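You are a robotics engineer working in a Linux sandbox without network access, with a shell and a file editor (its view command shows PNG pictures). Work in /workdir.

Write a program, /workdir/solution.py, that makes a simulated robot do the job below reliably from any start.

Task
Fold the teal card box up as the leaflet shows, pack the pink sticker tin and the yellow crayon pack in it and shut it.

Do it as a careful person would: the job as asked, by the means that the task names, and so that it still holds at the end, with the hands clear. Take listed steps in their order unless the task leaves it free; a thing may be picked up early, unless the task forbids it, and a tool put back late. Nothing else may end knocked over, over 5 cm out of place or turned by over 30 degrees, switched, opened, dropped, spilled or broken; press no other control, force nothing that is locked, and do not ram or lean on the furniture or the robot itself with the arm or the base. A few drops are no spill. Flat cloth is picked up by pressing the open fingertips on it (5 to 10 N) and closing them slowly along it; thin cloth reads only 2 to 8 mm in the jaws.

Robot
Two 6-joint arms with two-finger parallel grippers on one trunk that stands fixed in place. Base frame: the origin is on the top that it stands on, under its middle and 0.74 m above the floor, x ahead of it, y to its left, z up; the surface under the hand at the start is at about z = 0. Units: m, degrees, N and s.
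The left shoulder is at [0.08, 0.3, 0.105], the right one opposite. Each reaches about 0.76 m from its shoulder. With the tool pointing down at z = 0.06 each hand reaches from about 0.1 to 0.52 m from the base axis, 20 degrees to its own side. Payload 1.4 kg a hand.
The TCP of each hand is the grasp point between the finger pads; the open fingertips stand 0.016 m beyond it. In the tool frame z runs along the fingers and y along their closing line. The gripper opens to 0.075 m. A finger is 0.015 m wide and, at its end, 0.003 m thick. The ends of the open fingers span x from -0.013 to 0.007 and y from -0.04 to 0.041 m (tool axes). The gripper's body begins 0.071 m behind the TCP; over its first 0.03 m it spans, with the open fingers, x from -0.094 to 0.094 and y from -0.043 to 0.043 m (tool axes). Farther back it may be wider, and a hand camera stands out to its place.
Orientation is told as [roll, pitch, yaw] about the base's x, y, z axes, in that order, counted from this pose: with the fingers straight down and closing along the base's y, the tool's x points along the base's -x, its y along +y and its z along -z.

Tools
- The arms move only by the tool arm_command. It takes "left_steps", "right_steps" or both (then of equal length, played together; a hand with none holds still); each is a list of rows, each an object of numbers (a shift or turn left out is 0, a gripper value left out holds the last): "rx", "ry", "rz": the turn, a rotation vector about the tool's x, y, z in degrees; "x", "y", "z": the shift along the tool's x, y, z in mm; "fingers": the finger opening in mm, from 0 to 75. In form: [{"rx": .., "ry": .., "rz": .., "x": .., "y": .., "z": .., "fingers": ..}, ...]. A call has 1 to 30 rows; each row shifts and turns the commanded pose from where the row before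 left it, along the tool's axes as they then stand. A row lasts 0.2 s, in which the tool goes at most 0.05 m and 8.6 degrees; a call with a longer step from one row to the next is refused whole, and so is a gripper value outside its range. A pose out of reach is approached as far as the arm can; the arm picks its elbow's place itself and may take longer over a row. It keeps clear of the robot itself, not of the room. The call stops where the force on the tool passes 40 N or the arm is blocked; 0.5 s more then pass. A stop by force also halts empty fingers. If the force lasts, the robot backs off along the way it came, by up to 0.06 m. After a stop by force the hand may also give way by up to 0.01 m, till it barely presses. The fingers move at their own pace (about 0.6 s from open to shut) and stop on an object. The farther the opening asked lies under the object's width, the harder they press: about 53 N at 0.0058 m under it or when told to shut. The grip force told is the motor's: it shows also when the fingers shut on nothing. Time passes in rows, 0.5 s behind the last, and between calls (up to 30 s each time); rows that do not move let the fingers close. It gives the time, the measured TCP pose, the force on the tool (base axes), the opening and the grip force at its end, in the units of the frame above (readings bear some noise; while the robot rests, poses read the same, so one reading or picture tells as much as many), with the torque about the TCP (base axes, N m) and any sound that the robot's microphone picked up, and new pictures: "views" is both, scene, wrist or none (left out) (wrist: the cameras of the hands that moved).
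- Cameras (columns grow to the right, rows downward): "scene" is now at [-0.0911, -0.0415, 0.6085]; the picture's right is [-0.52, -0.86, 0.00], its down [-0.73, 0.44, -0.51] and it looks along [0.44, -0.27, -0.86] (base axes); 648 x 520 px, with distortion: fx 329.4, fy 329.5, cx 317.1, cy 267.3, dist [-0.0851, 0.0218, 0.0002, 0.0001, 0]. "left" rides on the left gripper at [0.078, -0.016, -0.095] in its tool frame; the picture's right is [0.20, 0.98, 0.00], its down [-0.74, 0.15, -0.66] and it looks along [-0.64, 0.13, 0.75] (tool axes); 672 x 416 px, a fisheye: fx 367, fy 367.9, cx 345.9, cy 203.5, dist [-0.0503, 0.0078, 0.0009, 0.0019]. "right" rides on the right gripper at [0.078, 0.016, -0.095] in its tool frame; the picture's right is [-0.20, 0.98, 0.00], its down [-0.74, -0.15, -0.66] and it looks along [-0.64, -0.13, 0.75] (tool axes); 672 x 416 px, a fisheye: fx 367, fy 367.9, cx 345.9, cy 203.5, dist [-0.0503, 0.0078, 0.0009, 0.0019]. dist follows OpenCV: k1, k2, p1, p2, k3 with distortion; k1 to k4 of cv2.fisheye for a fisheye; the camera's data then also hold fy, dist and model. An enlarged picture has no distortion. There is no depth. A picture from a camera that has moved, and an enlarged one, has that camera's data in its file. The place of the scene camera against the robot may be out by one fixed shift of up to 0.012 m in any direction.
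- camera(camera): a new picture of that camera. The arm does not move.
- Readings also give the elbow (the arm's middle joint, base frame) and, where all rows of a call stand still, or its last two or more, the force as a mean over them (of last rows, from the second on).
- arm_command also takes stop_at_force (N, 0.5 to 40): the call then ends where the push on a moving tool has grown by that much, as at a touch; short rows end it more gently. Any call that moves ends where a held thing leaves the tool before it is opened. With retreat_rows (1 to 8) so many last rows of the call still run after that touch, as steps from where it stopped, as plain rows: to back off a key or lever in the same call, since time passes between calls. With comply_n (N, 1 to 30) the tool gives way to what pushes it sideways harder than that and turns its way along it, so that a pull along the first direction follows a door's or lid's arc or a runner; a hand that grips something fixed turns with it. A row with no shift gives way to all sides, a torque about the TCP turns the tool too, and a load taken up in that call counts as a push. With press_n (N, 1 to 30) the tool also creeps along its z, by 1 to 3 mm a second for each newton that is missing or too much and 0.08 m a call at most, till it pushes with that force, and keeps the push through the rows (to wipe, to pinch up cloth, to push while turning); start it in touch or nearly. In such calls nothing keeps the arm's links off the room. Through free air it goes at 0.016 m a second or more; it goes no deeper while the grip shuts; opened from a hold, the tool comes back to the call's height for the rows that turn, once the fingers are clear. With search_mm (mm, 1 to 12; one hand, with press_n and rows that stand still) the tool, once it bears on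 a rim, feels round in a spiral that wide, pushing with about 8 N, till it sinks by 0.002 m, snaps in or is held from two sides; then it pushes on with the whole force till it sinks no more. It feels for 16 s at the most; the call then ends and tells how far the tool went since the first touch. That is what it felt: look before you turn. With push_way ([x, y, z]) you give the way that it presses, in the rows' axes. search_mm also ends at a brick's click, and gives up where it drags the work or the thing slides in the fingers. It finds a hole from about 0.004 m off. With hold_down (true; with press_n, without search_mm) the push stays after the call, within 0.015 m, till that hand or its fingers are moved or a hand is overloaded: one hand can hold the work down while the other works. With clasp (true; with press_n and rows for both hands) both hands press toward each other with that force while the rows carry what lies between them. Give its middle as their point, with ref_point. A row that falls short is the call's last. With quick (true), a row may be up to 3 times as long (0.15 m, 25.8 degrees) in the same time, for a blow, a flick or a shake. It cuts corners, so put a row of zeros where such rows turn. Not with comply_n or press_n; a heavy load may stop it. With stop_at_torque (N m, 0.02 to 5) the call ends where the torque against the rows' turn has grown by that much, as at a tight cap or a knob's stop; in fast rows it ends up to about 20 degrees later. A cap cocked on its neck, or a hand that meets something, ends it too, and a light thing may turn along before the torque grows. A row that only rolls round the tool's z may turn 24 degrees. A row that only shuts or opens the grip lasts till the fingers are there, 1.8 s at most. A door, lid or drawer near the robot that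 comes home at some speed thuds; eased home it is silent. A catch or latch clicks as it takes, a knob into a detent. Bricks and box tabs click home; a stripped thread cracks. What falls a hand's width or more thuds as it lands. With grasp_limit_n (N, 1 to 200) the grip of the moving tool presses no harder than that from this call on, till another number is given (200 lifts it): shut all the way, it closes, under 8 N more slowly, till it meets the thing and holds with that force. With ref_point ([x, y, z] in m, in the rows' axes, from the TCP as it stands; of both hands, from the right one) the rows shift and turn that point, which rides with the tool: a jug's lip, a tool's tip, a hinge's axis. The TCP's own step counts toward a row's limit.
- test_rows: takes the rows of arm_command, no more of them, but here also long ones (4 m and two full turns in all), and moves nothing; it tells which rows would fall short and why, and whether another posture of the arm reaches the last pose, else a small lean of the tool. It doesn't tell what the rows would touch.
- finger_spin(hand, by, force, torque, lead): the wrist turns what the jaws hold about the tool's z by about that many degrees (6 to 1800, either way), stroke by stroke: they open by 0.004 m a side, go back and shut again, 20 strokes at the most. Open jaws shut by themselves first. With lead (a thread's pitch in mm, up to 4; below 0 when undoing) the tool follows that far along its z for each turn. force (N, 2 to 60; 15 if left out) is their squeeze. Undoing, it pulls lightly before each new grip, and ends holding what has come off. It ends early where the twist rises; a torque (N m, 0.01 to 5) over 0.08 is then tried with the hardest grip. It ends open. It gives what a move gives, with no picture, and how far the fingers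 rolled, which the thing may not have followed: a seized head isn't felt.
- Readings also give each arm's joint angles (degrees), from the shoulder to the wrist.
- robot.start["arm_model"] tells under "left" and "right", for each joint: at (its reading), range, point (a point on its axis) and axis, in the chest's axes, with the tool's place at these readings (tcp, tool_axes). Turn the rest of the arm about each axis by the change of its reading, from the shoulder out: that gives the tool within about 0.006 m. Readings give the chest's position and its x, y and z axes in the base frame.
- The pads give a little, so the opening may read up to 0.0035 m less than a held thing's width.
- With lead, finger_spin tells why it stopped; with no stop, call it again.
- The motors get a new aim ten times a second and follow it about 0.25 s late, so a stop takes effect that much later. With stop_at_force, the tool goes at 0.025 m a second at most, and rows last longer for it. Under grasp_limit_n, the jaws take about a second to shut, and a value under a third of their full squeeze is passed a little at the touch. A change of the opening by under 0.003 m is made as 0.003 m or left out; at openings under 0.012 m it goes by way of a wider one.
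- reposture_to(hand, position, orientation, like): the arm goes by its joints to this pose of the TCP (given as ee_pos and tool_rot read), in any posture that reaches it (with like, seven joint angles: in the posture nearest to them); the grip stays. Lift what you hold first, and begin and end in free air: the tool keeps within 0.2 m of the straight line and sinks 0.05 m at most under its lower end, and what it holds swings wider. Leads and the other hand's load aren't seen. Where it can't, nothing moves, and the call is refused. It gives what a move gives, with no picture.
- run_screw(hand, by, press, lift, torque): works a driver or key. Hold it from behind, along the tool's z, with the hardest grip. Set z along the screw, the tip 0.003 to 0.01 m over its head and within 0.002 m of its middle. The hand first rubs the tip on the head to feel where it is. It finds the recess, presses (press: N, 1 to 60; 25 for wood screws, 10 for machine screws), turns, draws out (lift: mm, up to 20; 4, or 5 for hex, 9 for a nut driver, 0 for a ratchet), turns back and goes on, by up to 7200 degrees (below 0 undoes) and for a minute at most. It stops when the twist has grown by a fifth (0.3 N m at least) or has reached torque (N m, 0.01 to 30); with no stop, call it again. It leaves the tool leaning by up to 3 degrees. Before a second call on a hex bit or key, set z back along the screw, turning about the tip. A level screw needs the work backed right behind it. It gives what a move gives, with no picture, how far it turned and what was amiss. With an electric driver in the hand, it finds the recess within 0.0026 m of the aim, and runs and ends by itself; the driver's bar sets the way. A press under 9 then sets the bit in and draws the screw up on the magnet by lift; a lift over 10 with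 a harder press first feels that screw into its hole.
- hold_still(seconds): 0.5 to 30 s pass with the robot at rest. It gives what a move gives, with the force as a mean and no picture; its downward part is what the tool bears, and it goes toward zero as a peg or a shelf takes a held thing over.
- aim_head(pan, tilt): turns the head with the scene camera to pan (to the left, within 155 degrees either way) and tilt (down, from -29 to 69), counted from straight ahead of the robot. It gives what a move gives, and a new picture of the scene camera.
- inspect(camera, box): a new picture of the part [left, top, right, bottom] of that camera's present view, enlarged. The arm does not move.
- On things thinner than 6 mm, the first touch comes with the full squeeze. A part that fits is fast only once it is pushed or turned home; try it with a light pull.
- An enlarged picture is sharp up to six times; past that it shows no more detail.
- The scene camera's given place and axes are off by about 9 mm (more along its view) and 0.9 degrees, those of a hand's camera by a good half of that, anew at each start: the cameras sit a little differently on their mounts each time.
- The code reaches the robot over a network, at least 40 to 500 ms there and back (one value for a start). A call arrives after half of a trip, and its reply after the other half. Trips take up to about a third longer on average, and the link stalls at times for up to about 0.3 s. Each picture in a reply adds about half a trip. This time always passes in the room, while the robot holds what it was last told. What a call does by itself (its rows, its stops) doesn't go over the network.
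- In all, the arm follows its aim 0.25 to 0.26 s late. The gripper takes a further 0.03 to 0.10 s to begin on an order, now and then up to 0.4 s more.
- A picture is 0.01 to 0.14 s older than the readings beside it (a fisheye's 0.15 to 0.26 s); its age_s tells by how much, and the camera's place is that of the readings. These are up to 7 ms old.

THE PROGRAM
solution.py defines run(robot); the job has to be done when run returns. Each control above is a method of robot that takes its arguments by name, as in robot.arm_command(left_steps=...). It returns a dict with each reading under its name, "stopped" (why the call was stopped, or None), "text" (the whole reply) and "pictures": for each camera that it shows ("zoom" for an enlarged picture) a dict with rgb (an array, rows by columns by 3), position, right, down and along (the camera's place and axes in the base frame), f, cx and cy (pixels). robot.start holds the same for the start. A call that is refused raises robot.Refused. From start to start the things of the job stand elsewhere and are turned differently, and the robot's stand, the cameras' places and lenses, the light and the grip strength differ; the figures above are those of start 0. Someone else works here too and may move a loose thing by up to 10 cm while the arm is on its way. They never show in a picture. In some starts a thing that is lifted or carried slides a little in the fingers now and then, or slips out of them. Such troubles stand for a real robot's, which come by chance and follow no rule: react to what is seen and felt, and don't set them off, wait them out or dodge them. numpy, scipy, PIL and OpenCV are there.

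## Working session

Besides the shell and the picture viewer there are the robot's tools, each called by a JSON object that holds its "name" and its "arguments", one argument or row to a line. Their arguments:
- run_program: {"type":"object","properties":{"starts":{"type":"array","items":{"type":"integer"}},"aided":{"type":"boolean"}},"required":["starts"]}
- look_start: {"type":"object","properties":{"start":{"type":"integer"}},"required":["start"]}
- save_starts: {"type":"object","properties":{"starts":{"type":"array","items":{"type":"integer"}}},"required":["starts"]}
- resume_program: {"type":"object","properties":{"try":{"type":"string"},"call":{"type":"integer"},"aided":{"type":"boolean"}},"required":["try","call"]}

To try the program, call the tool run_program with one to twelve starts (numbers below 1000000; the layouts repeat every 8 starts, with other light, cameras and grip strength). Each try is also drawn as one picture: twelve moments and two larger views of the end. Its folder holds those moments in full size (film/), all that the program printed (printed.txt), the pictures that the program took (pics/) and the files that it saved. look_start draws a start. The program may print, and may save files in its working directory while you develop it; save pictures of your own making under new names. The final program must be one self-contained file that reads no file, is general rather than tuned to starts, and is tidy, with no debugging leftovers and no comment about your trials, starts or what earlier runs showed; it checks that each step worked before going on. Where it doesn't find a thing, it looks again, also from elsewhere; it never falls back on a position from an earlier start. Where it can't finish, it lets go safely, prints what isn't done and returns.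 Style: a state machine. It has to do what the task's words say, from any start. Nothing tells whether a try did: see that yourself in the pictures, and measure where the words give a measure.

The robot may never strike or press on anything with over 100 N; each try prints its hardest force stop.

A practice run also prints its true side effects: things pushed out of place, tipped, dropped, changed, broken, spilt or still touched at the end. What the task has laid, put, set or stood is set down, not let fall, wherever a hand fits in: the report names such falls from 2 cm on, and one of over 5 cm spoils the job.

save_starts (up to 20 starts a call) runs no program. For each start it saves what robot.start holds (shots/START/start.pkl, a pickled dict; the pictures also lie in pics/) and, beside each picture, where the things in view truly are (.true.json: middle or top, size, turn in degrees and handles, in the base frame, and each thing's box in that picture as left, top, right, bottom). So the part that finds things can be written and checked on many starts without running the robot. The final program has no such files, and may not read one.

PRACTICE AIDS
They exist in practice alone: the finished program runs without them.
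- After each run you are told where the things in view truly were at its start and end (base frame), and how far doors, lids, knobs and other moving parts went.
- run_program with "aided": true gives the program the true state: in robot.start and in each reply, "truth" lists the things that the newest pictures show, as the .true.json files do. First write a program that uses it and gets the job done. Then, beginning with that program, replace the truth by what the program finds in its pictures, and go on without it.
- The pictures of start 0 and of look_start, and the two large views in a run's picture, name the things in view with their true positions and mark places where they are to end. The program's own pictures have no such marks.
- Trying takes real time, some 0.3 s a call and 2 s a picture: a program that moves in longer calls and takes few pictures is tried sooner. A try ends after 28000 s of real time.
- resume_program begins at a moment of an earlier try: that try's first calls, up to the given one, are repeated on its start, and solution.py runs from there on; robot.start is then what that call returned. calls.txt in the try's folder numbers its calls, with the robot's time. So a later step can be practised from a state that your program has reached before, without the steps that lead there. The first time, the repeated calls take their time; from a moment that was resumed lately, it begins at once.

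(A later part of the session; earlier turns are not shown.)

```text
truly, parts that move: teal card box right back ear turns from 90 (shut) to 0 (open) degrees: 0 at the start, -78.7 to 172 on the way, 90.4 at the end; teal card box right lid wing turns from 90 (shut) to 0 (open) degrees: 0 at the start, 0 to 172 on the way, 101.7 at the end; teal card box right side turns from 90 (shut) to 0 (open) degrees: -0 at the start, -0 to 161.4 on the way, 90.3 at the end; teal card box back wall turns from 90 (shut) to 0 (open) degrees: -0 at the start, -1.4 to 90.5 on the way, 88 at the end; teal card box lid turns from 90 (shut) to 0 (open) degrees: 0 at the start, -5.4 to 93.1 on the way, 93.1 at the end; teal card box lid flap turns from 90 (shut) to 0 (open) degrees: 0 at the start, 0 to 124.8 on the way, 86.8 at the end; teal card box right front ear turns from 90 (shut) to 0 (open) degrees: -0 at the start, -78.7 to 155.6 on the way, 89.6 at the end; teal card box left lid wing turns from 90 (shut) to 0 (open) degrees: 0 at the start, 0 to 172 on the way, 94.2 at the end
raise_front_wall: no hand can reach
raise_front_wall: no hand can reach
shut: the holding hand has missed the box
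shut: the holding hand has missed the box
shut: the holding hand has missed the box
shut: the holding hand has missed the box
shut: the holding hand has missed the box
shut: the holding hand has missed the box
shut: the holding hand has missed the box
shut: the holding hand has missed the box
The box is folded, packed and shut.

start 91: the program ran to its end; ended at 1826 s after 777 calls; force stops 0; side effects: none; picture: runs/100_start91/film.png
truly, at the start (base frame, m): teal card box middle [0.19, 0.111, 0.002], turned -8.0 degrees; pink sticker tin middle [0.059, -0.168, 0.009], turned 31.0 degrees; teal card box inside top [0.19, 0.113, 0.003], turned -8.0 degrees; yellow crayon pack middle [0.21, -0.225, 0.008], turned 27.0 degrees; card box leaflet middle [0.52, 0.224, 0.133], turned -87.0 degrees; teal card box right lid wing middle [0.329, 0.313, 0.002], turned to 0.0 degrees (shut 90.0, open 0.0); teal card box right back ear middle [0.324, 0.201, 0.002], turned to 0.0 degrees (shut 90.0, open 0.0); teal card box lid middle [0.221, 0.325, 0.002], turned to 0.0 degrees (shut 90.0, open 0.0); teal card box back wall middle [0.206, 0.221, 0.002], turned to -0.0 degrees (shut 90.0, open 0.0); teal card box lid flap middle [0.235, 0.425, 0.002], turned to 0.0 degrees (shut 90.0, open 0.0); teal card box right side middle [0.309, 0.094, 0.002], turned to -0.0 degrees (shut 90.0, open 0.0); teal card box left lid wing middle [0.113, 0.344, 0.002], turned to 0.0 degrees (shut 90.0, open 0.0); teal card box right front ear middle [0.294, -0.012, 0.002], turned to -0.0 degrees (shut 90.0, open 0.0); teal card box left back ear middle [0.086, 0.235, 0.002], turned to 0.0 degrees (shut 90.0, open 0.0); teal card box inner wall middle [0.165,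 -0.062, 0.002], turned to -0.0 degrees (shut 90.0, open 0.0); teal card box wall top middle [0.17, -0.03, 0.002], turned to -0.0 degrees (shut 90.0, open 0.0)
truly, at the end (base frame, m): teal card box middle [0.282, -0.032, 0.002], turned -12.0 degrees; pink sticker tin middle [0.245, -0.025, 0.012], turned 78.0 degrees; card box leaflet middle [0.52, 0.224, 0.133], turned -87.0 degrees; teal card box wall top middle [0.266, -0.108, 0.06], turned to 85.5 degrees (shut 90.0, open 0.0); teal card box front wall middle [0.265, -0.112, 0.031], turned to 89.5 degrees (shut 90.0, open 0.0); teal card box inner wall middle [0.266, -0.105, 0.031], turned to 93.8 degrees (shut 90.0, open 0.0); teal card box lid flap middle [0.267, -0.1, 0.033], turned to 87.0 degrees (shut 90.0, open 0.0); teal card box left front ear middle [0.205, -0.095, 0.03], turned to 89.6 degrees (shut 90.0, open 0.0); teal card box left back ear middle [0.238, 0.058, 0.03], turned to 89.9 degrees (shut 90.0, open 0.0); teal card box back wall middle [0.299, 0.049, 0.031], turned to 87.9 degrees (shut 90.0, open 0.0); teal card box lid middle [0.283, -0.025, 0.058], turned to 92.9 degrees (shut 90.0, open 0.0); teal card box right back ear middle [0.359, 0.032, 0.031], turned to 89.5 degrees (shut 90.0, open 0.0); teal card box right side middle [0.372, -0.051, 0.031], turned to 89.4 degrees (shut 90.0, open 0.0); teal card box right lid wing middle [0.366, -0.045, 0.036], turned to 95.7 degrees (shut 90.0, open 0.0); teal card box left lid wing middle [0.199, -0.01, 0.036], turned to 94.2 degrees (shut 90.0, open 0.0); teal card box left side middle [0.193, -0.013, 0.031], turned to 90.5 degrees (shut 90.0, open 0.0)
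truly, parts that move: teal card box right lid wing turns from 90 (shut) to 0 (open) degrees: 0 at the start, 0 to 172 on the way, 95.7 at the end; teal card box right back ear turns from 90 (shut) to 0 (open) degrees: 0 at the start, -26.4 to 172 on the way, 89.5 at the end; teal card box lid turns from 90 (shut) to 0 (open) degrees: 0 at the start, -10.4 to 92.9 on the way, 92.9 at the end; teal card box back wall turns from 90 (shut) to 0 (open) degrees: -0 at the start, -1.1 to 90.4 on the way, 87.9 at the end; teal card box lid flap turns from 90 (shut) to 0 (open) degrees: 0 at the start, 0 to 107.7 on the way, 87 at the end; teal card box right side turns from 90 (shut) to 0 (open) degrees: -0 at the start, -0 to 147.4 on the way, 89.4 at the end; teal card box left lid wing turns from 90 (shut) to 0 (open) degrees: 0 at the start, 0 to 172 on the way, 94.2 at the end; teal card box right front ear turns from 90 (shut) to 0 (open) degrees: -0 at the start, -30.4 to 162.5 on the way, 89.6 at the end
make_room: right arm: row 4 (row 4: the arm would meet the robot's body; short by 0.003 m and 0.0 degrees)
The box is folded, packed and shut.

start 92: the program ran to its end; ended at 1792 s after 764 calls; force stops 0; side effects: none; picture: runs/100_start92/film.png
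truly, at the start (base frame, m): teal card box middle [0.175, 0.114, 0.002], turned 18.0 degrees; pink sticker tin middle [0.141, -0.159, 0.009], turned 3.0 degrees; teal card box inside top [0.175, 0.115, 0.003], turned 18.0 degrees; yellow crayon pack middle [0.315, -0.17, 0.008], turned 39.0 degrees; teal card box right back ear middle [0.257, 0.253, 0.002], turned to 0.0 degrees (shut 90.0, open 0.0); teal card box right lid wing middle [0.212, 0.356, 0.002], turned to 0.0 degrees (shut 90.0, open 0.0); teal card box right side middle [0.29, 0.151, 0.002], turned to -0.0 degrees (shut 90.0, open 0.0); teal card box back wall middle [0.141, 0.219, 0.002], turned to -0.0 degrees (shut 90.0, open 0.0); card box leaflet middle [0.49, 0.146, 0.133], turned -71.0 degrees; teal card box lid middle [0.109, 0.32, 0.002], turned to 0.0 degrees (shut 90.0, open 0.0); teal card box right front ear middle [0.323, 0.048, 0.002], turned to -0.0 degrees (shut 90.0, open 0.0); teal card box lid flap middle [0.078, 0.416, 0.002], turned to 0.0 degrees (shut 90.0, open 0.0); teal card box inner wall middle [0.229, -0.053, 0.002], turned to -0.0 degrees (shut 90.0, open 0.0); teal card box left lid wing middle [0.004, 0.289, 0.002], turned to 0.0 degrees (shut 90.0, open 0.0); teal card box left back ear middle [0.028, 0.179, 0.002], turned to 0.0 degrees (shut 90.0, open 0.0); teal card box front wall middle [0.209, 0.008, 0.002], turned to -0.0 degrees (shut 90.0, open 0.0)
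truly, at the end (base frame, m): teal card box middle [0.348, -0.089, 0.002], turned 16.0 degrees; teal card box inside top [0.348, -0.087, 0.003], turned 16.0 degrees; yellow crayon pack middle [0.381, -0.075, 0.011], turned 106.0 degrees; teal card box left front ear middle [0.31, -0.182, 0.031], turned to 89.6 degrees (shut 90.0, open 0.0); teal card box wall top middle [0.37, -0.165, 0.06], turned to 90.7 degrees (shut 90.0, open 0.0); teal card box front wall middle [0.371, -0.168, 0.031], turned to 89.5 degrees (shut 90.0, open 0.0); teal card box inner wall middle [0.369, -0.161, 0.031], turned to 88.6 degrees (shut 90.0, open 0.0); teal card box lid flap middle [0.368, -0.157, 0.033], turned to 87.1 degrees (shut 90.0, open 0.0); teal card box left side middle [0.26, -0.114, 0.031], turned to 89.4 degrees (shut 90.0, open 0.0); teal card box left lid wing middle [0.265, -0.109, 0.036], turned to 93.6 degrees (shut 90.0, open 0.0); teal card box right front ear middle [0.43, -0.147, 0.03], turned to 89.6 degrees (shut 90.0, open 0.0); teal card box lid middle [0.346, -0.082, 0.059], turned to 92.7 degrees (shut 90.0, open 0.0); card box leaflet middle [0.49, 0.146, 0.133], turned -71.0 degrees; teal card box left back ear middle [0.267, -0.031, 0.031], turned to 89.5 degrees (shut 90.0, open 0.0); teal card box right lid wing middle [0.429, -0.062, 0.036], turned to 94.8 degrees (shut 90.0, open 0.0); teal card box right side middle [0.436, -0.064, 0.031], turned to 90.1 degrees (shut 90.0, open 0.0)
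truly, parts that move: teal card box right back ear turns from 90 (shut) to 0 (open) degrees: 0 at the start, -78.7 to 172 on the way, 89.5 at the end; teal card box right lid wing turns from 90 (shut) to 0 (open) degrees: 0 at the start, 0 to 172 on the way, 94.8 at the end; teal card box right side turns from 90 (shut) to 0 (open) degrees: -0 at the start, -0 to 161.4 on the way, 90.1 at the end; teal card box back wall turns from 90 (shut) to 0 (open) degrees: -0 at the start, -7.5 to 90.4 on the way, 87.9 at the end; teal card box lid turns from 90 (shut) to 0 (open) degrees: 0 at the start, -12.5 to 92.7 on the way, 92.7 at the end; teal card box right front ear turns from 90 (shut) to 0 (open) degrees: -0 at the start, -78.8 to 156.3 on the way, 89.6 at the end; teal card box lid flap turns from 90 (shut) to 0 (open) degrees: 0 at the start, 0 to 111.6 on the way, 87.1 at the end; teal card box inner wall turns from 90 (shut) to 0 (open) degrees: -0 at the start, -0 to 123.3 on the way, 88.6 at the end
The box is folded, packed and shut.

start 93: the program ran to its end; ended at 1630 s after 688 calls; force stops 1, the hardest at 40 N; side effects: none; picture: runs/100_start93/film.png
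truly, at the start (base frame, m): teal card box middle [0.184, -0.14, 0.002], turned -8.0 degrees; pink sticker tin middle [0.042, -0.456, 0.009], turned -19.0 degrees; teal card box inside top [0.184, -0.138, 0.003], turned -8.0 degrees; yellow crayon pack middle [0.234, -0.498, 0.008], turned -28.0 degrees; teal card box lid flap middle [0.231, 0.174, 0.002], turned to 0.0 degrees (shut 90.0, open 0.0); teal card box inner wall middle [0.159, -0.313, 0.002], turned to -0.0 degrees (shut 90.0, open 0.0); teal card box right lid wing middle [0.325, 0.062, 0.002], turned to 0.0 degrees (shut 90.0, open 0.0); teal card box wall top middle [0.163, -0.281, 0.002], turned to -0.0 degrees (shut 90.0, open 0.0); teal card box lid middle [0.216, 0.074, 0.002], turned to 0.0 degrees (shut 90.0, open 0.0); teal card box front wall middle [0.168, -0.249, 0.002], turned to -0.0 degrees (shut 90.0, open 0.0); teal card box right front ear middle [0.288, -0.264, 0.002], turned to -0.0 degrees (shut 90.0, open 0.0); teal card box left front ear middle [0.049, -0.228, 0.002], turned to -0.0 degrees (shut 90.0, open 0.0); teal card box left lid wing middle [0.108, 0.094, 0.002], turned to 0.0 degrees (shut 90.0, open 0.0); teal card box right back ear middle [0.319, -0.051, 0.002], turned to 0.0 degrees (shut 90.0, open 0.0); card box leaflet middle [0.527, -0.08, 0.133], turned -83.0 degrees; teal card box back wall middle [0.2, -0.03, 0.002], turned to -0.0 degrees (shut 90.0, open 0.0)
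truly, at the end (base frame, m): teal card box middle [0.247, -0.131, 0.002], turned -11.0 degrees; teal card box wall top middle [0.232, -0.208, 0.06], turned to 88.7 degrees (shut 90.0, open 0.0); teal card box front wall middle [0.232, -0.211, 0.031], turned to 89.5 degrees (shut 90.0, open 0.0); teal card box inner wall middle [0.233, -0.204, 0.031], turned to 90.6 degrees (shut 90.0, open 0.0); teal card box lid flap middle [0.234, -0.2, 0.035], turned to 87.8 degrees (shut 90.0, open 0.0); teal card box left front ear middle [0.171, -0.196, 0.031], turned to 89.6 degrees (shut 90.0, open 0.0); teal card box lid middle [0.249, -0.124, 0.06], turned to 92.0 degrees (shut 90.0, open 0.0); teal card box right lid wing middle [0.333, -0.144, 0.037], turned to 91.5 degrees (shut 90.0, open 0.0); teal card box right side middle [0.338, -0.149, 0.031], turned to 89.4 degrees (shut 90.0, open 0.0); teal card box left lid wing middle [0.164, -0.111, 0.037], turned to 93.6 degrees (shut 90.0, open 0.0); teal card box left side middle [0.157, -0.113, 0.031], turned to 89.3 degrees (shut 90.0, open 0.0); teal card box right back ear middle [0.324, -0.066, 0.031], turned to 89.5 degrees (shut 90.0, open 0.0); teal card box back wall middle [0.264, -0.05, 0.031], turned to 87.8 degrees (shut 90.0, open 0.0); teal card box left back ear middle [0.201, -0.042, 0.031], turned to 89.5 degrees (shut 90.0, open 0.0); card box leaflet middle [0.527, -0.08, 0.133], turned -83.0 degrees
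truly, parts that move: teal card box lid flap turns from 90 (shut) to 0 (open) degrees: 0 at the start, 0 to 110.8 on the way, 87.8 at the end; teal card box inner wall turns from 90 (shut) to 0 (open) degrees: -0 at the start, -0 to 130 on the way, 90.6 at the end; teal card box right lid wing turns from 90 (shut) to 0 (open) degrees: 0 at the start, 0 to 172 on the way, 91.5 at the end; teal card box wall top turns from 90 (shut) to 0 (open) degrees: -0 at the start, -0.7 to 90.5 on the way, 88.7 at the end; teal card box lid turns from 90 (shut) to 0 (open) degrees: 0 at the start, -11 to 92 on the way, 92 at the end; teal card box front wall turns from 90 (shut) to 0 (open) degrees: -0 at the start, -0.2 to 90.6 on the way, 89.5 at the end; teal card box right front ear turns from 90 (shut) to 0 (open) degrees: -0 at the start, -47.4 to 158.2 on the way, 89.6 at the end; teal card box left front ear turns from 90 (shut) to 0 (open) degrees: -0 at the start, -78.8 to 160.2 on the way, 89.6 at the end
make_room: right arm: row 4 (row 4: the arm would meet the robot's body; short by 0.005 m and 0.0 degrees)
fold_sides: left arm: stopped in row 9 (left hand): the force on the tool passed its limit at 40 N (the readings are from after the stop); the commanded pose is now the measured one
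The box is folded, packed and shut.

start 94: the program ran to its end; ended at 1576 s after 650 calls; force stops 0; side effects: none; picture: runs/100_start94/film.png
truly, at the start (base frame, m): teal card box middle [0.214, -0.122, 0.002], turned 1.0 degrees; pink sticker tin middle [0.169, -0.439, 0.009], turned 30.0 degrees; teal card box inside top [0.214, -0.12, 0.003], turned 1.0 degrees; yellow crayon pack middle [0.328, -0.404, 0.008], turned 32.0 degrees; teal card box right lid wing middle [0.321, 0.099, 0.002], turned to 0.0 degrees (shut 90.0, open 0.0); teal card box lid flap middle [0.211, 0.196, 0.002], turned to 0.0 degrees (shut 90.0, open 0.0); teal card box lid middle [0.212, 0.095, 0.002], turned to 0.0 degrees (shut 90.0, open 0.0); teal card box right back ear middle [0.334, -0.013, 0.002], turned to 0.0 degrees (shut 90.0, open 0.0); card box leaflet middle [0.515, -0.027, 0.133], turned -98.0 degrees; teal card box left lid wing middle [0.102, 0.097, 0.002], turned to 0.0 degrees (shut 90.0, open 0.0); teal card box back wall middle [0.213, -0.011, 0.002], turned to -0.0 degrees (shut 90.0, open 0.0); teal card box inner wall middle [0.216, -0.297, 0.002], turned to -0.0 degrees (shut 90.0, open 0.0); teal card box wall top middle [0.216, -0.265, 0.002], turned to -0.0 degrees (shut 90.0, open 0.0); teal card box left front ear middle [0.095, -0.231, 0.002], turned to -0.0 degrees (shut 90.0, open 0.0); teal card box right side middle [0.335, -0.12, 0.002], turned to -0.0 degrees (shut 90.0, open 0.0); teal card box front wall middle [0.215, -0.232, 0.002], turned to -0.0 degrees (shut 90.0, open 0.0)
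truly, at the end (base frame, m): teal card box middle [0.209, -0.025, 0.002], turned -23.0 degrees; teal card box inside top [0.21, -0.023, 0.003], turned -23.0 degrees; teal card box right front ear middle [0.236, -0.121, 0.031], turned to 89.6 degrees (shut 90.0, open 0.0); teal card box wall top middle [0.178, -0.097, 0.06], turned to 89.8 degrees (shut 90.0, open 0.0); teal card box front wall middle [0.177, -0.1, 0.031], turned to 89.5 degrees (shut 90.0, open 0.0); teal card box inner wall middle [0.18, -0.093, 0.031], turned to 89.5 degrees (shut 90.0, open 0.0); teal card box lid flap middle [0.182, -0.089, 0.032], turned to 86.6 degrees (shut 90.0, open 0.0); teal card box left back ear middle [0.183, 0.072, 0.031], turned to 89.5 degrees (shut 90.0, open 0.0); teal card box right side middle [0.294, -0.061, 0.031], turned to 89.7 degrees (shut 90.0, open 0.0); teal card box right lid wing middle [0.291, -0.055, 0.035], turned to 91.1 degrees (shut 90.0, open 0.0); teal card box back wall middle [0.242, 0.051, 0.031], turned to 87.9 degrees (shut 90.0, open 0.0); teal card box left front ear middle [0.121, -0.072, 0.031], turned to 89.6 degrees (shut 90.0, open 0.0); teal card box right back ear middle [0.298, 0.023, 0.031], turned to 89.7 degrees (shut 90.0, open 0.0); teal card box lid middle [0.212, -0.018, 0.058], turned to 93.3 degrees (shut 90.0, open 0.0); teal card box left lid wing middle [0.133, 0.013, 0.036], turned to 94.3 degrees (shut 90.0, open 0.0); teal card box left side middle [0.125, 0.012, 0.031], turned to 89.5 degrees (shut 90.0, open 0.0)
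truly, parts that move: teal card box right lid wing turns from 90 (shut) to 0 (open) degrees: 0 at the start, 0 to 172 on the way, 91.1 at the end; teal card box lid flap turns from 90 (shut) to 0 (open) degrees: 0 at the start, 0 to 113.5 on the way, 86.6 at the end; teal card box lid turns from 90 (shut) to 0 (open) degrees: 0 at the start, -4.3 to 93.3 on the way, 93.3 at the end; teal card box right back ear turns from 90 (shut) to 0 (open) degrees: 0 at the start, -78.8 to 172 on the way, 89.7 at the end; teal card box left lid wing turns from 90 (shut) to 0 (open) degrees: 0 at the start, 0 to 172 on the way, 94.3 at the end; teal card box back wall turns from 90 (shut) to 0 (open) degrees: -0 at the start, -1.6 to 90.5 on the way, 87.9 at the end; teal card box inner wall turns from 90 (shut) to 0 (open) degrees: -0 at the start, -0 to 117.1 on the way, 89.5 at the end; teal card box wall top turns from 90 (shut) to 0 (open) degrees: -0 at the start, -0.7 to 92.8 on the way, 89.8 at the end
pack: the pink sticker tin is not in the hand
pack: the yellow crayon pack is not in the hand
The box is folded, packed and shut.

start 95: the program ran to its end; ended at 2283 s after 852 calls; force stops 1, the hardest at 42 N; side effects: none; picture: runs/100_start95/film.png
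truly, at the start (base frame, m): teal card box middle [0.261, -0.219, 0.002], turned 52.0 degrees; pink sticker tin middle [0.365, -0.549, 0.009], turned 10.0 degrees; teal card box inside top [0.26, -0.218, 0.003], turned 52.0 degrees; yellow crayon pack middle [0.508, -0.425, 0.008], turned 57.0 degrees; teal card box left front ear middle [0.273, -0.38, 0.002], turned to -0.0 degrees (shut 90.0, open 0.0); teal card box left side middle [0.188, -0.315, 0.002], turned to 0.0 degrees (shut 90.0, open 0.0); teal card box left back ear middle [0.103, -0.249, 0.002], turned to 0.0 degrees (shut 90.0, open 0.0); teal card box front wall middle [0.349, -0.287, 0.002], turned to -0.0 degrees (shut 90.0, open 0.0); card box leaflet middle [0.46, -0.025, 0.133], turned -54.0 degrees; teal card box wall top middle [0.375, -0.307, 0.002], turned to -0.0 degrees (shut 90.0, open 0.0); teal card box right lid wing middle [0.154, 0.002, 0.002], turned to 0.0 degrees (shut 90.0, open 0.0); teal card box inner wall middle [0.4, -0.326, 0.002], turned to -0.0 degrees (shut 90.0, open 0.0); teal card box right back ear middle [0.25, -0.058, 0.002], turned to 0.0 degrees (shut 90.0, open 0.0); teal card box back wall middle [0.174, -0.151, 0.002], turned to -0.0 degrees (shut 90.0, open 0.0); teal card box left lid wing middle [0.021, -0.171, 0.002], turned to 0.0 degrees (shut 90.0, open 0.0); teal card box right side middle [0.335, -0.124, 0.002], turned to -0.0 degrees (shut 90.0, open 0.0)
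truly, at the end (base frame, m): teal card box middle [0.294, -0.252, 0.002], turned 5.0 degrees; pink sticker tin middle [0.328, -0.247, 0.012], turned -86.0 degrees; teal card box inside top [0.294, -0.25, 0.003], turned 5.0 degrees; yellow crayon pack middle [0.256, -0.253, 0.011], turned 95.0 degrees; teal card box wall top middle [0.3, -0.33, 0.06], turned to 82.7 degrees (shut 90.0, open 0.0); teal card box left front ear middle [0.238, -0.335, 0.031], turned to 89.6 degrees (shut 90.0, open 0.0); teal card box front wall middle [0.3, -0.333, 0.031], turned to 89.6 degrees (shut 90.0, open 0.0); teal card box inner wall middle [0.3, -0.326, 0.032], turned to 96.5 degrees (shut 90.0, open 0.0); teal card box right front ear middle [0.362, -0.325, 0.031], turned to 89.6 degrees (shut 90.0, open 0.0); teal card box left side middle [0.202, -0.26, 0.031], turned to 89.1 degrees (shut 90.0, open 0.0); teal card box lid flap middle [0.287, -0.168, 0.217], turned to 23.7 degrees (shut 90.0, open 0.0); teal card box left lid wing middle [0.2, -0.173, 0.12], turned to 90.5 degrees (shut 90.0, open 0.0); teal card box right side middle [0.385, -0.244, 0.031], turned to 89.8 degrees (shut 90.0, open 0.0); card box leaflet middle [0.46, -0.025, 0.133], turned -54.0 degrees; teal card box lid middle [0.285, -0.144, 0.12], turned to 50.6 degrees (shut 90.0, open 0.0); teal card box left back ear middle [0.225, -0.178, 0.031], turned to 88.6 degrees (shut 90.0, open 0.0)
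truly, parts that move: teal card box left front ear turns from 90 (shut) to 0 (open) degrees: -0 at the start, -64.1 to 151.7 on the way, 89.6 at the end; teal card box left side turns from 90 (shut) to 0 (open) degrees: 0 at the start, 0 to 157.6 on the way, 89.1 at the end; teal card box left back ear turns from 90 (shut) to 0 (open) degrees: 0 at the start, -64.1 to 172 on the way, 88.6 at the end; teal card box front wall turns from 90 (shut) to 0 (open) degrees: -0 at the start, -0.5 to 90.5 on the way, 89.6 at the end; teal card box wall top turns from 90 (shut) to 0 (open) degrees: -0 at the start, -0.1 to 83.9 on the way, 82.7 at the end; teal card box right lid wing turns from 90 (shut) to 0 (open) degrees: 0 at the start, 0 to 172 on the way, 94.5 at the end; teal card box inner wall turns from 90 (shut) to 0 (open) degrees: -0 at the start, -0 to 123.9 on the way, 96.5 at the end; teal card box right back ear turns from 90 (shut) to 0 (open) degrees: 0 at the start, -26.2 to 172 on the way, 89.3 at the end
crease_lid_parts: right arm: stopped in row 4 (right hand): the force on the tool passed its limit at 42 N (the readings are from after the stop); the commanded pose is now the measured one
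shut: no hand can reach
shut: no hand can reach
shut: no hand can reach
shut: no hand can reach
shut: no hand can reach
shut: no hand can reach
shut: no hand can reach
shut: no hand can reach
shut: no hand can reach
shut: the lid has withstood 10 tries
Not done: shut

start 100: the program ran to its end; ended at 329 s after 116 calls; force stops 0; side effects: none; picture: runs/100_start100/film.png
truly, at the start (base frame, m): teal card box middle [0.175, 0.114, 0.002], turned 18.0 degrees; pink sticker tin middle [0.141, -0.159, 0.009], turned 3.0 degrees; teal card box inside top [0.175, 0.115, 0.003], turned 18.0 degrees; yellow crayon pack middle [0.315, -0.17, 0.008], turned 39.0 degrees; teal card box right back ear middle [0.257, 0.253, 0.002], turned to 0.0 degrees (shut 90.0, open 0.0); teal card box right lid wing middle [0.212, 0.356, 0.002], turned to 0.0 degrees (shut 90.0, open 0.0); teal card box right side middle [0.29, 0.151, 0.002], turned to -0.0 degrees (shut 90.0, open 0.0); teal card box back wall middle [0.141, 0.219, 0.002], turned to -0.0 degrees (shut 90.0, open 0.0); card box leaflet middle [0.49, 0.146, 0.133], turned -71.0 degrees; teal card box lid middle [0.109, 0.32, 0.002], turned to 0.0 degrees (shut 90.0, open 0.0); teal card box right front ear middle [0.323, 0.048, 0.002], turned to -0.0 degrees (shut 90.0, open 0.0); teal card box lid flap middle [0.078, 0.416, 0.002], turned to 0.0 degrees (shut 90.0, open 0.0); teal card box inner wall middle [0.229, -0.053, 0.002], turned to -0.0 degrees (shut 90.0, open 0.0); teal card box left lid wing middle [0.004, 0.289, 0.002], turned to 0.0 degrees (shut 90.0, open 0.0); teal card box left back ear middle [0.028, 0.179, 0.002], turned to 0.0 degrees (shut 90.0, open 0.0); teal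 card box front wall middle [0.209, 0.008, 0.002], turned to -0.0 degrees (shut 90.0, open 0.0)
truly, at the end (base frame, m): teal card box middle [0.175, 0.114, 0.002], turned 18.0 degrees; pink sticker tin middle [0.141, -0.159, 0.009], turned 3.0 degrees; teal card box inside top [0.175, 0.115, 0.003], turned 18.0 degrees; yellow crayon pack middle [0.315, -0.17, 0.008], turned 39.0 degrees; teal card box left side middle [0.061, 0.077, 0.002], turned to 0.0 degrees (shut 90.0, open 0.0); teal card box front wall middle [0.209, 0.008, 0.002], turned to -0.0 degrees (shut 90.0, open 0.0); teal card box left front ear middle [0.094, -0.026, 0.002], turned to -0.0 degrees (shut 90.0, open 0.0); teal card box back wall middle [0.141, 0.219, 0.002], turned to -0.0 degrees (shut 90.0, open 0.0); teal card box left back ear middle [0.028, 0.179, 0.002], turned to 0.0 degrees (shut 90.0, open 0.0); teal card box wall top middle [0.219, -0.023, 0.002], turned to -0.0 degrees (shut 90.0, open 0.0); teal card box right side middle [0.29, 0.151, 0.002], turned to -0.0 degrees (shut 90.0, open 0.0); teal card box inner wall middle [0.229, -0.053, 0.002], turned to -0.0 degrees (shut 90.0, open 0.0); teal card box right front ear middle [0.323, 0.048, 0.002], turned to -0.0 degrees (shut 90.0, open 0.0); teal card box right back ear middle [0.257, 0.253, 0.002], turned to 0.0 degrees (shut 90.0, open 0.0); teal card box lid middle [0.109, 0.32, 0.002], turned to 0.0 degrees (shut 90.0, open 0.0); teal card box left lid wing middle [0.004, 0.289, 0.002], turned to 0.0 degrees (shut 90.0, open 0.0)
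truly, parts that move: teal card box right back ear turns from 90 (shut) to 0 (open) degrees: 0 at the start, 0 to 0 on the way, 0 at the end; teal card box right lid wing turns from 90 (shut) to 0 (open) degrees: 0 at the start, 0 to 0 on the way, 0 at the end; teal card box right side turns from 90 (shut) to 0 (open) degrees: -0 at the start, -0 to -0 on the way, -0 at the end; teal card box back wall turns from 90 (shut) to 0 (open) degrees: -0 at the start, -0 to -0 on the way, -0 at the end; teal card box lid turns from 90 (shut) to 0 (open) degrees: 0 at the start, 0 to 0 on the way, 0 at the end; teal card box right front ear turns from 90 (shut) to 0 (open) degrees: -0 at the start, -0 to -0 on the way, -0 at the end; teal card box lid flap turns from 90 (shut) to 0 (open) degrees: 0 at the start, 0 to 0 on the way, 0 at the end; teal card box inner wall turns from 90 (shut) to 0 (open) degrees: -0 at the start, -0 to -0 on the way, -0 at the end
get_ready: the fingertips are not seen
get_ready: the fingertips are not seen
get_ready: the fingertips are not seen
get_ready: the fingertips are not seen
get_ready: the fingertips are not seen
Not done: get ready, make room, fold sides, turn ears, raise front wall, roll inner wall, crease lid parts, raise back wall, pack, shut

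start 101: the program ran to its end; ended at 1690 s after 689 calls; force stops 0; side effects: none; picture: runs/100_start101/film.png
truly, at the start (base frame, m): teal card box middle [0.184, -0.14, 0.002], turned -8.0 degrees; pink sticker tin middle [0.042, -0.456, 0.009], turned -19.0 degrees; teal card box inside top [0.184, -0.138, 0.003], turned -8.0 degrees; yellow crayon pack middle [0.234, -0.498, 0.008], turned -28.0 degrees; teal card box lid flap middle [0.231, 0.174, 0.002], turned to 0.0 degrees (shut 90.0, open 0.0); teal card box inner wall middle [0.159, -0.313, 0.002], turned to -0.0 degrees (shut 90.0, open 0.0); teal card box right lid wing middle [0.325, 0.062, 0.002], turned to 0.0 degrees (shut 90.0, open 0.0); teal card box wall top middle [0.163, -0.281, 0.002], turned to -0.0 degrees (shut 90.0, open 0.0); teal card box lid middle [0.216, 0.074, 0.002], turned to 0.0 degrees (shut 90.0, open 0.0); teal card box front wall middle [0.168, -0.249, 0.002], turned to -0.0 degrees (shut 90.0, open 0.0); teal card box right front ear middle [0.288, -0.264, 0.002], turned to -0.0 degrees (shut 90.0, open 0.0); teal card box left front ear middle [0.049, -0.228, 0.002], turned to -0.0 degrees (shut 90.0, open 0.0); teal card box left lid wing middle [0.108, 0.094, 0.002], turned to 0.0 degrees (shut 90.0, open 0.0); teal card box right back ear middle [0.319, -0.051, 0.002], turned to 0.0 degrees (shut 90.0, open 0.0); card box leaflet middle [0.527, -0.08, 0.133], turned -83.0 degrees; teal card box back wall middle [0.2, -0.03, 0.002], turned to -0.0 degrees (shut 90.0, open 0.0)
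truly, at the end (base frame, m): teal card box middle [0.236, 0.023, 0.002], turned -27.0 degrees; teal card box left back ear middle [0.217, 0.121, 0.031], turned to 89.9 degrees (shut 90.0, open 0.0); teal card box back wall middle [0.274, 0.097, 0.031], turned to 88.1 degrees (shut 90.0, open 0.0); teal card box right back ear middle [0.328, 0.064, 0.031], turned to 89.5 degrees (shut 90.0, open 0.0); teal card box left lid wing middle [0.162, 0.066, 0.036], turned to 93.5 degrees (shut 90.0, open 0.0); teal card box wall top middle [0.2, -0.046, 0.06], turned to 87.5 degrees (shut 90.0, open 0.0); teal card box left side middle [0.155, 0.065, 0.031], turned to 89.4 degrees (shut 90.0, open 0.0); teal card box lid middle [0.239, 0.029, 0.058], turned to 92.7 degrees (shut 90.0, open 0.0); teal card box front wall middle [0.198, -0.049, 0.031], turned to 89.5 degrees (shut 90.0, open 0.0); teal card box inner wall middle [0.202, -0.043, 0.031], turned to 91.8 degrees (shut 90.0, open 0.0); teal card box lid flap middle [0.204, -0.039, 0.033], turned to 87.2 degrees (shut 90.0, open 0.0); teal card box right side middle [0.318, -0.019, 0.031], turned to 89.4 degrees (shut 90.0, open 0.0); teal card box right lid wing middle [0.314, -0.013, 0.036], turned to 94.1 degrees (shut 90.0, open 0.0); card box leaflet middle [0.527, -0.08, 0.133], turned -83.0 degrees; teal card box left front ear middle [0.145, -0.018, 0.031], turned to 89.6 degrees (shut 90.0, open 0.0)
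truly, parts that move: teal card box lid flap turns from 90 (shut) to 0 (open) degrees: 0 at the start, 0 to 116.3 on the way, 87.2 at the end; teal card box inner wall turns from 90 (shut) to 0 (open) degrees: -0 at the start, -0 to 125.1 on the way, 91.8 at the end; teal card box right lid wing turns from 90 (shut) to 0 (open) degrees: 0 at the start, 0 to 172 on the way, 94.1 at the end; teal card box wall top turns from 90 (shut) to 0 (open) degrees: -0 at the start, -0.6 to 90.5 on the way, 87.5 at the end; teal card box lid turns from 90 (shut) to 0 (open) degrees: 0 at the start, -5.2 to 92.7 on the way, 92.7 at the end; teal card box front wall turns from 90 (shut) to 0 (open) degrees: -0 at the start, -0.2 to 90.5 on the way, 89.5 at the end; teal card box right front ear turns from 90 (shut) to 0 (open) degrees: -0 at the start, -49.9 to 154 on the way, 89.6 at the end; teal card box left front ear turns from 90 (shut) to 0 (open) degrees: -0 at the start, -78.8 to 151.8 on the way, 89.6 at the end
make_room: right arm: row 4 (row 4: the arm would meet the robot's body; short by 0.004 m and 0.0 degrees)
make_room: right arm: row 4 (row 4: the arm would meet the robot's body; short by 0.003 m and 0.0 degrees)
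The box is folded, packed and shut.

start 102: the program ran to its end; ended at 1612 s after 632 calls; force stops 2, the hardest at 43 N; side effects: none; picture: runs/100_start102/film.png
truly, at the start (base frame, m): teal card box middle [0.214, -0.122, 0.002], turned 1.0 degrees; pink sticker tin middle [0.169, -0.439, 0.009], turned 30.0 degrees; teal card box inside top [0.214, -0.12, 0.003], turned 1.0 degrees; yellow crayon pack middle [0.328, -0.404, 0.008], turned 32.0 degrees; teal card box right lid wing middle [0.321, 0.099, 0.002], turned to 0.0 degrees (shut 90.0, open 0.0); teal card box lid flap middle [0.211, 0.196, 0.002], turned to 0.0 degrees (shut 90.0, open 0.0); teal card box lid middle [0.212, 0.095, 0.002], turned to 0.0 degrees (shut 90.0, open 0.0); teal card box right back ear middle [0.334, -0.013, 0.002], turned to 0.0 degrees (shut 90.0, open 0.0); card box leaflet middle [0.515, -0.027, 0.133], turned -98.0 degrees; teal card box left lid wing middle [0.102, 0.097, 0.002], turned to 0.0 degrees (shut 90.0, open 0.0); teal card box back wall middle [0.213, -0.011, 0.002], turned to -0.0 degrees (shut 90.0, open 0.0); teal card box inner wall middle [0.216, -0.297, 0.002], turned to -0.0 degrees (shut 90.0, open 0.0); teal card box wall top middle [0.216, -0.265, 0.002], turned to -0.0 degrees (shut 90.0, open 0.0); teal card box left front ear middle [0.095, -0.231, 0.002], turned to -0.0 degrees (shut 90.0, open 0.0); teal card box right side middle [0.335, -0.12, 0.002], turned to -0.0 degrees (shut 90.0, open 0.0); teal card box front wall middle [0.215, -0.232, 0.002], turned to -0.0 degrees (shut 90.0, open 0.0)
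truly, at the end (base frame, m): teal card box middle [0.184, -0.034, 0.002], turned -14.0 degrees; pink sticker tin middle [0.22, -0.04, 0.012], turned 76.0 degrees; teal card box inside top [0.184, -0.032, 0.003], turned -14.0 degrees; yellow crayon pack middle [0.149, -0.02, 0.011], turned 76.0 degrees; teal card box right front ear middle [0.225, -0.125, 0.03], turned to 89.6 degrees (shut 90.0, open 0.0); teal card box wall top middle [0.165, -0.11, 0.06], turned to 79.0 degrees (shut 90.0, open 0.0); teal card box front wall middle [0.164, -0.113, 0.031], turned to 89.6 degrees (shut 90.0, open 0.0); teal card box inner wall middle [0.166, -0.107, 0.032], turned to 100.2 degrees (shut 90.0, open 0.0); teal card box lid flap middle [0.167, -0.102, 0.034], turned to 87.4 degrees (shut 90.0, open 0.0); teal card box right side middle [0.272, -0.056, 0.031], turned to 90.9 degrees (shut 90.0, open 0.0); teal card box right lid wing middle [0.267, -0.051, 0.037], turned to 94.6 degrees (shut 90.0, open 0.0); teal card box left front ear middle [0.104, -0.095, 0.031], turned to 89.6 degrees (shut 90.0, open 0.0); teal card box back wall middle [0.204, 0.046, 0.031], turned to 87.9 degrees (shut 90.0, open 0.0); teal card box right back ear middle [0.263, 0.027, 0.03], turned to 89.9 degrees (shut 90.0, open 0.0); teal card box left back ear middle [0.142, 0.057, 0.031], turned to 89.8 degrees (shut 90.0, open 0.0); teal card box lid middle [0.186, -0.027, 0.059], turned to 92.4 degrees (shut 90.0, open 0.0)
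truly, parts that move: teal card box right lid wing turns from 90 (shut) to 0 (open) degrees: 0 at the start, 0 to 172 on the way, 94.6 at the end; teal card box lid flap turns from 90 (shut) to 0 (open) degrees: 0 at the start, 0 to 113.7 on the way, 87.4 at the end; teal card box lid turns from 90 (shut) to 0 (open) degrees: 0 at the start, -5.6 to 92.4 on the way, 92.4 at the end; teal card box right back ear turns from 90 (shut) to 0 (open) degrees: 0 at the start, -78.8 to 172.1 on the way, 89.9 at the end; teal card box left lid wing turns from 90 (shut) to 0 (open) degrees: 0 at the start, 0 to 172 on the way, 95.3 at the end; teal card box back wall turns from 90 (shut) to 0 (open) degrees: -0 at the start, -2.9 to 90.5 on the way, 87.9 at the end; teal card box inner wall turns from 90 (shut) to 0 (open) degrees: -0 at the start, -0 to 131 on the way, 100.2 at the end; teal card box wall top turns from 90 (shut) to 0 (open) degrees: -0 at the start, -0.7 to 80.8 on the way, 79 at the end
crease_lid_parts: left arm: stopped in row 7 (left hand): the force on the tool passed its limit at 43 N (the readings are from after the stop); the commanded pose is now the measured one
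crease_lid_parts: left arm: stopped in row 8 (left hand): the force on the tool passed its limit at 42 N (the readings are from after the stop); the commanded pose is now the measured one
The box is folded, packed and shut.

start 103: the program ran to its end; ended at 719 s after 284 calls; force stops 1, the hardest at 40 N; side effects: none; picture: runs/100_start103/film.png
truly, at the start (base frame, m): teal card box middle [0.261, -0.219, 0.002], turned 52.0 degrees; pink sticker tin middle [0.365, -0.549, 0.009], turned 10.0 degrees; teal card box inside top [0.26, -0.218, 0.003], turned 52.0 degrees; yellow crayon pack middle [0.508, -0.425, 0.008], turned 57.0 degrees; teal card box left front ear middle [0.273, -0.38, 0.002], turned to -0.0 degrees (shut 90.0, open 0.0); teal card box left side middle [0.188, -0.315, 0.002], turned to 0.0 degrees (shut 90.0, open 0.0); teal card box left back ear middle [0.103, -0.249, 0.002], turned to 0.0 degrees (shut 90.0, open 0.0); teal card box front wall middle [0.349, -0.287, 0.002], turned to -0.0 degrees (shut 90.0, open 0.0); card box leaflet middle [0.46, -0.025, 0.133], turned -54.0 degrees; teal card box wall top middle [0.375, -0.307, 0.002], turned to -0.0 degrees (shut 90.0, open 0.0); teal card box right lid wing middle [0.154, 0.002, 0.002], turned to 0.0 degrees (shut 90.0, open 0.0); teal card box inner wall middle [0.4, -0.326, 0.002], turned to -0.0 degrees (shut 90.0, open 0.0); teal card box right back ear middle [0.25, -0.058, 0.002], turned to 0.0 degrees (shut 90.0, open 0.0); teal card box back wall middle [0.174, -0.151, 0.002], turned to -0.0 degrees (shut 90.0, open 0.0); teal card box left lid wing middle [0.021, -0.171, 0.002], turned to 0.0 degrees (shut 90.0, open 0.0); teal card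 box right side middle [0.335, -0.124, 0.002], turned to -0.0 degrees (shut 90.0, open 0.0)
truly, at the end (base frame, m): teal card box middle [0.257, -0.143, 0.002], turned 37.0 degrees; pink sticker tin middle [0.365, -0.549, 0.009], turned 10.0 degrees; teal card box inside top [0.256, -0.142, 0.003], turned 37.0 degrees; yellow crayon pack middle [0.578, -0.365, 0.008], turned 57.0 degrees; teal card box left front ear middle [0.229, -0.291, 0.029], turned to -35.9 degrees (shut 90.0, open 0.0); teal card box right lid wing middle [0.214, 0.098, 0.002], turned to 1.3 degrees (shut 90.0, open 0.0); teal card box inner wall middle [0.362, -0.283, 0.003], turned to 1.2 degrees (shut 90.0, open 0.0); teal card box wall top middle [0.343, -0.258, 0.002], turned to 1.1 degrees (shut 90.0, open 0.0); teal card box front wall middle [0.323, -0.232, 0.002], turned to 0.4 degrees (shut 90.0, open 0.0); teal card box left side middle [0.182, -0.199, 0.031], turned to 84.8 degrees (shut 90.0, open 0.0); teal card box right back ear middle [0.262, -0.042, 0.032], turned to 89.7 degrees (shut 90.0, open 0.0); teal card box lid middle [0.128, 0.03, 0.002], turned to 0.1 degrees (shut 90.0, open 0.0); teal card box lid flap middle [0.068, 0.111, 0.002], turned to 0.3 degrees (shut 90.0, open 0.0); teal card box right front ear middle [0.406, -0.162, 0.03], turned to -29.8 degrees (shut 90.0, open 0.0); card box leaflet middle [0.469, -0.013, 0.133], turned -51.0 degrees; teal card box back wall middle [0.191, -0.054, 0.002], turned to -0.1 degrees (shut 90.0, open 0.0)
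truly, parts that move: teal card box left front ear turns from 90 (shut) to 0 (open) degrees: -0 at the start, -78.5 to 0.3 on the way, -35.9 at the end; teal card box left side turns from 90 (shut) to 0 (open) degrees: 0 at the start, 0 to 161.4 on the way, 84.8 at the end; teal card box left back ear turns from 90 (shut) to 0 (open) degrees: 0 at the start, -78.5 to 0.3 on the way, -48.8 at the end; teal card box front wall turns from 90 (shut) to 0 (open) degrees: -0 at the start, -0.1 to 3.6 on the way, 0.4 at the end; teal card box wall top turns from 90 (shut) to 0 (open) degrees: -0 at the start, -0 to 1.7 on the way, 1.1 at the end; teal card box right lid wing turns from 90 (shut) to 0 (open) degrees: 0 at the start, 0 to 2.1 on the way, 1.3 at the end; teal card box inner wall turns from 90 (shut) to 0 (open) degrees: -0 at the start, -0.1 to 1.4 on the way, 1.2 at the end; teal card box right back ear turns from 90 (shut) to 0 (open) degrees: 0 at the start, -78.1 to 172 on the way, 89.7 at the end
fold_sides: right arm: stopped in row 1 (right hand): the force on the tool passed its limit at 40 N (the readings are from after the stop); the commanded pose is now the measured one
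turn_ears: no hand can reach
turn_ears: no hand can reach
turn_ears: no hand can reach
turn_ears: no hand can reach
turn_ears: no hand can reach
turn_ears: no hand can reach
turn_ears: no hand can reach
turn_ears: no hand can reach
turn_ears: no hand can reach
turn_ears: no hand can reach
turn_ears: the left back ear has withstood 10 tries
Not done: turn ears, raise front wall, roll inner wall, crease lid parts, raise back wall, pack, shut
```

```bash
cd /workdir; grep -n "def find_fingertips" -B8 -A36 src/c_sight.py; ls runs/100_start100/pics | head -30; cat dev/v.py | head -70; sed -n 262,296p src/f_job.py
```

```text
463-    return min(found, key=lambda fit: fit[1], default=None)
464-
465-
466-# ---------------------------------------------------------------- the eyes
467-
468-FINGERTIPS = np.array([[5.0, -39.0, TIP], [5.0, 39.0, TIP]])
469-
470-
471:def find_fingertips(views, mount):
472-    """Pixels of the open fingers' tips: whatever passes behind them, they stay dark in all of the views."""
473-    light, tips = np.max([view.colours[..., 1] / np.percentile(view.light, 85) for view in views], 0), []
474-    for column, row in views[0].pixels(FINGERTIPS, mount).astype(int):
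475-        patch = cv2.resize(light[row - 45:row + 60, column - 45:column + 45], None, fx=4, fy=4, interpolation=cv2.INTER_CUBIC)
476-        level = np.percentile(patch[-80:], 12) * 0.5 + np.percentile(patch[:80], 3) * 0.5
477-        _, labels, sizes, _ = cv2.connectedComponentsWithStats((patch < level).astype(np.uint8))
478-        rows, columns = np.nonzero(labels == 1 + sizes[1:, cv2.CC_STAT_AREA].argmax())
479-        tips.append((np.array([columns[rows < rows.min() + 12].mean(), rows.min()]) - 1.5) / 4 + [column - 45, row - 45])
480-    return np.array(tips)
481-
482-
483-class Eyes:
484-    """The three cameras, and what has been found out about their mounts and about the arms' readings."""
485-
486-    def __init__(self, rig):
487-        self.rig, self.whole, self.head_error, self.leaflet = rig, None, HOME, None
488-        self.gains, self.mounts, self.offsets = {}, {}, {hand: np.zeros(6) for hand in HANDS}
489-
490-    def balanced(self, camera, picture):
491-        if camera not in self.gains and (gains := View(picture).balance()) is not None:
492-            self.gains[camera] = gains
493-        return View(picture, self.gains.get(camera, 1.0))
494-
495-    def hide_arms(self, view, own=None):
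496-        for arm in self.rig.arms.values():
497-            first = HAND_COUNT if arm is own else 0
498-            view.hide(balls(arm.hand, arm.joints()[None], arm.gap())[0, first:], BALL_RADII[first:] + 3)
499-        if self.leaflet is not None:
500-            view.leaflet = view.covered(carry(self.leaflet, SHEET_RIM))
501-        return view
502-
503-    def from_head(self, picture):
504-        view = self.balanced("scene", picture)
505-        view.pose = view.pose @ self.head_error
506-        return self.hide_arms(view)
507-
000_left.json
000_left.png
000_right.json
000_right.png
000_scene.json
000_scene.png
001_scene.json
001_scene.png
002_scene.json
002_scene.png
003_scene.json
003_scene.png
004_scene.json
004_scene.png
010_scene.json
010_scene.png
011_zoom.json
011_zoom.png
014_left.json
014_left.png
018_left.json
018_left.png
022_left.json
022_left.png
027_left.json
027_left.png
030_left.json
030_left.png
035_scene.json
035_scene.png
import sys,os,pickle,time; sys.path.insert(0,'/workdir'); os.chdir('/tmp')
from solution import *
import solution
from PIL import Image
def snaps(run):
    out=[]
    if os.path.exists('/workdir/runs/%s/snaps.pkl'%run): L=pickle.load(open('/workdir/runs/%s/snaps.pkl'%run,'rb'))
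    else:
        L=[]; f=open('/workdir/runs/%s/snaps2.pkl'%run,'rb')
        while f.peek(1):
            pics,r,T=pickle.load(f); L.append(({c:p|dict(rgb=cv2.imdecode(p['rgb'],1)) for c,p in pics.items()},r,T))
    for pics,r,T in L:
        for c,p in pics.items(): out.append((c,p,r,T))
    return out
def tbox(T):
    TRUTH.clear(); TRUTH.update(T); return true_box()
class FakeRig: pass
def reading(r,h):
    pose=shift(*np.array(r[h+'_ee_pos'])*1000); pose[:3,:3]=Rotation.from_euler('xyz',r[h+'_tool_rot'],degrees=True).as_matrix()@DOWN[:3,:3]; return pose
def draw(view,rim,name=None):
    im=view.colours.clip(0,255).astype(np.uint8).copy()
    for p in view.card_border[0]: im[int(round(p[1])),int(round(p[0]))]=(255,255,0)
    for p,d in zip(rim.pixels,rim.distance): cv2.circle(im,tuple(int(round(v)) for v in p),1,(0,255,0) if d<2.5 else (255,0,0),-1)
    if name: Image.fromarray(im).save(name)
    return im
def sheet(ims,cols,name='/tmp/m0.png',scale=1):
    h=max(i.shape[0] for i in ims); w=max(i.shape[1] for i in ims); S=np.zeros((h*((len(ims)+cols-1)//cols),w*cols,3),np.uint8)
    for k,i in enumerate(ims): S[k//cols*h:k//cols*h+i.shape[0],k%cols*w:k%cols*w+i.shape[1]]=i
    Image.fromarray(cv2.resize(S,None,fx=scale,fy=scale,interpolation=cv2.INTER_AREA)).save(name)
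def plot(x,y,w=200,h=150):
    im=np.full((h,w,3),255,np.uint8); cv2.rectangle(im,(0,0),(w-1,h-1),(0,0,0)); x0,x1=min(x),max(x); m=np.median(y); y0,y1=m-2.5,m+2.5
    X=lambda a:int(10+(a-x0)/(x1-x0+1e-9)*(w-20)); Y=lambda b:int(h-10-(b-y0)/(y1-y0)*(h-20))
    cv2.line(im,(X(0),0),(X(0),h),(200,200,200))
    for a,b in zip(x,y): cv2.circle(im,(X(a),Y(b)),2,(200,0,0),-1)
    cv2.putText(im,'x %.1f..%.1f y %.1f+-2.5'%(x0,x1,m),(3,12),0,.38,(0,0,200)); return im
def fake(run,n):
    """Bench with the state n of a run, and a rig that replays readings"""
    class R:
        class Refused(Exception): pass
    S=snaps(run); R.start=S[0][2]; rig=Rig(R); b=Job(rig)
    d=pickle.load(open('/workdir/runs/%s/state_%d.pkl'%(run,n),'rb')); e=b.eyes; e.head_error,e.mounts,e.offsets=d['head'],d['mounts'],d['offsets']; e.forget()
    b.box=Box(*d['box']); b.leaflet,b.table,b.items=d['leaflet'],d['table'] if 'table' in d else planar(310,-60,1),d['items']; e.leaflet=b.leaflet; b.loose=d.get('loose',CREASES); b.packed=d.get('packed',{})
    return b,S
def view_of(b,snap):
    c,p,r,T=snap; b.rig.reply=r; e=b.eyes
    if c in HANDS:
        v=View(p); arm=b.rig.arms[c]; v.pose=arm.pose()@e.mounts[c]; return e.hide_arms(v,arm)
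    return e.from_head(p)
def why(b,st,place=None):
    place=b.box.place if place is None else place
    sc,h,se,holds=st.best(place,b.around,-200)
    i=se; se=st.settings[i]; box=st.box.changed(place)
    room=b.around.including(box.blocks(st.touched)); J=joints_for(h,st.key_poses(place)[i])
    print('score %.1f'%sc,h,se if np.ndim(se[0])<1 else '','cost %.1f'%st.costs[i],'clear',room.clearance(h,J,st.gap,True),'jroom',room.joint_room(h,J))
    W=room.covers(h,J,st.gap).astype(np.float32)
    print('  swept links',st.clear_of_swept(carry(inverse(place),W[None,:,0]),IS_LINK))
    for hold,p in zip(st.holds,holds):
        r2=b.around.including(st.in_the_way(hold,box)); j=joints_for(OTHER[h],p); k=np.abs(place@hold.poses-p).max((1,2)).argmin()
        print('  hold cost %.1f'%hold.costs[k],'clear',r2.clearance(OTHER[h],j,hold.gap,True),'apart',arms_apart(W[hold.span],r2.covers(OTHER[h],j,hold.gap)[0]))
    return J
def top(b,boxes=(),s=0.3):
    im=np.full((int(1000*s),int(1600*s),3),255,np.uint8); px=lambda p:np.c_[(800-np.asarray(p)[:,1])*s,(850-np.asarray(p)[:,0])*s].astype(np.int32)
    rect=lambda F,a,c:carry(F,[(-a,-c,0),(a,-c,0),(a,c,0),(-a,c,0)])
    cv2.fillPoly(im,[px(rect(b.table,*TABLE))],(235,225,205))
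    for F,h in b.around.blocks[:2]:
        cv2.polylines(im,[cv2.convexHull(px(carry(F,h*np.array(list(itertools.product((-1,1),repeat=3))))))],True,(90,90,90))
    for h in HANDS: cv2.fillPoly(im,[px(rect(shift(*FOOT[h]),*FOOT_PLATE[:2]))],(60,60,60))
    cv2.circle(im,tuple(int(v) for v in px([[0,0]])[0]),int(42*s),(60,60,60),-1)
    for c in b.box.corners().values(): cv2.fillPoly(im,[px(c)],(60,160,160)); cv2.polylines(im,[px(c)],True,(0,80,80))
    for o in boxes:

    def mover(self, start, goal):
        """The stroke that takes the box straight from one place to another, if that can be done."""
        if not self.is_free(start, goal):
            return None
        box = self.box.changed(start)
        stroke = Carry(box, goal) if box.standing() else Drag(box, goal)
        return stroke if stroke.best(start, self.around, 0.0)[1] else None

    def better_place(self, strokes, folds):
        """A stroke that moves the box to or toward a place where these strokes, which make these folds, go better; or None."""
        def score(place, least):
            result = np.inf
            for stroke in strokes:
                result = min(result, stroke.best(place, self.around, least)[0])
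                if result <= least:
                    break
            return result

        def cramp(places):
            room = np.min([self.room_for_box(places, box) for box in (self.box, self.box.changed(folds=folds))], (0, 2))
            return np.interp(room, [-50, 3, BOX_ROOM], [110, 7, 0])

        @functools.cache
        def leg_to(index):
            return self.mover(start, goals[index])

        start = self.box.place
        reach, move = score(start, WORKABLE), None
        best = max(reach - cramp([start])[0], WORKABLE - 10)
        if best >= GOOD_ENOUGH - 4 * self.moves and reach > WORKABLE:
            return None
        (x, y, yaw), turns = unplanar(start), np.arange(-90, 91, 10) if self.box.standing() else np.zeros(1)
        grid = np.array(list(itertools.product(range(150, 451, 20), range(-390, 391, 30), yaw + turns)))
        grid = np.vstack([grid + CHANCE.uniform(-1, 1, 3) * [10, 15, 5 * turns.any()], *self.bound_for])
```

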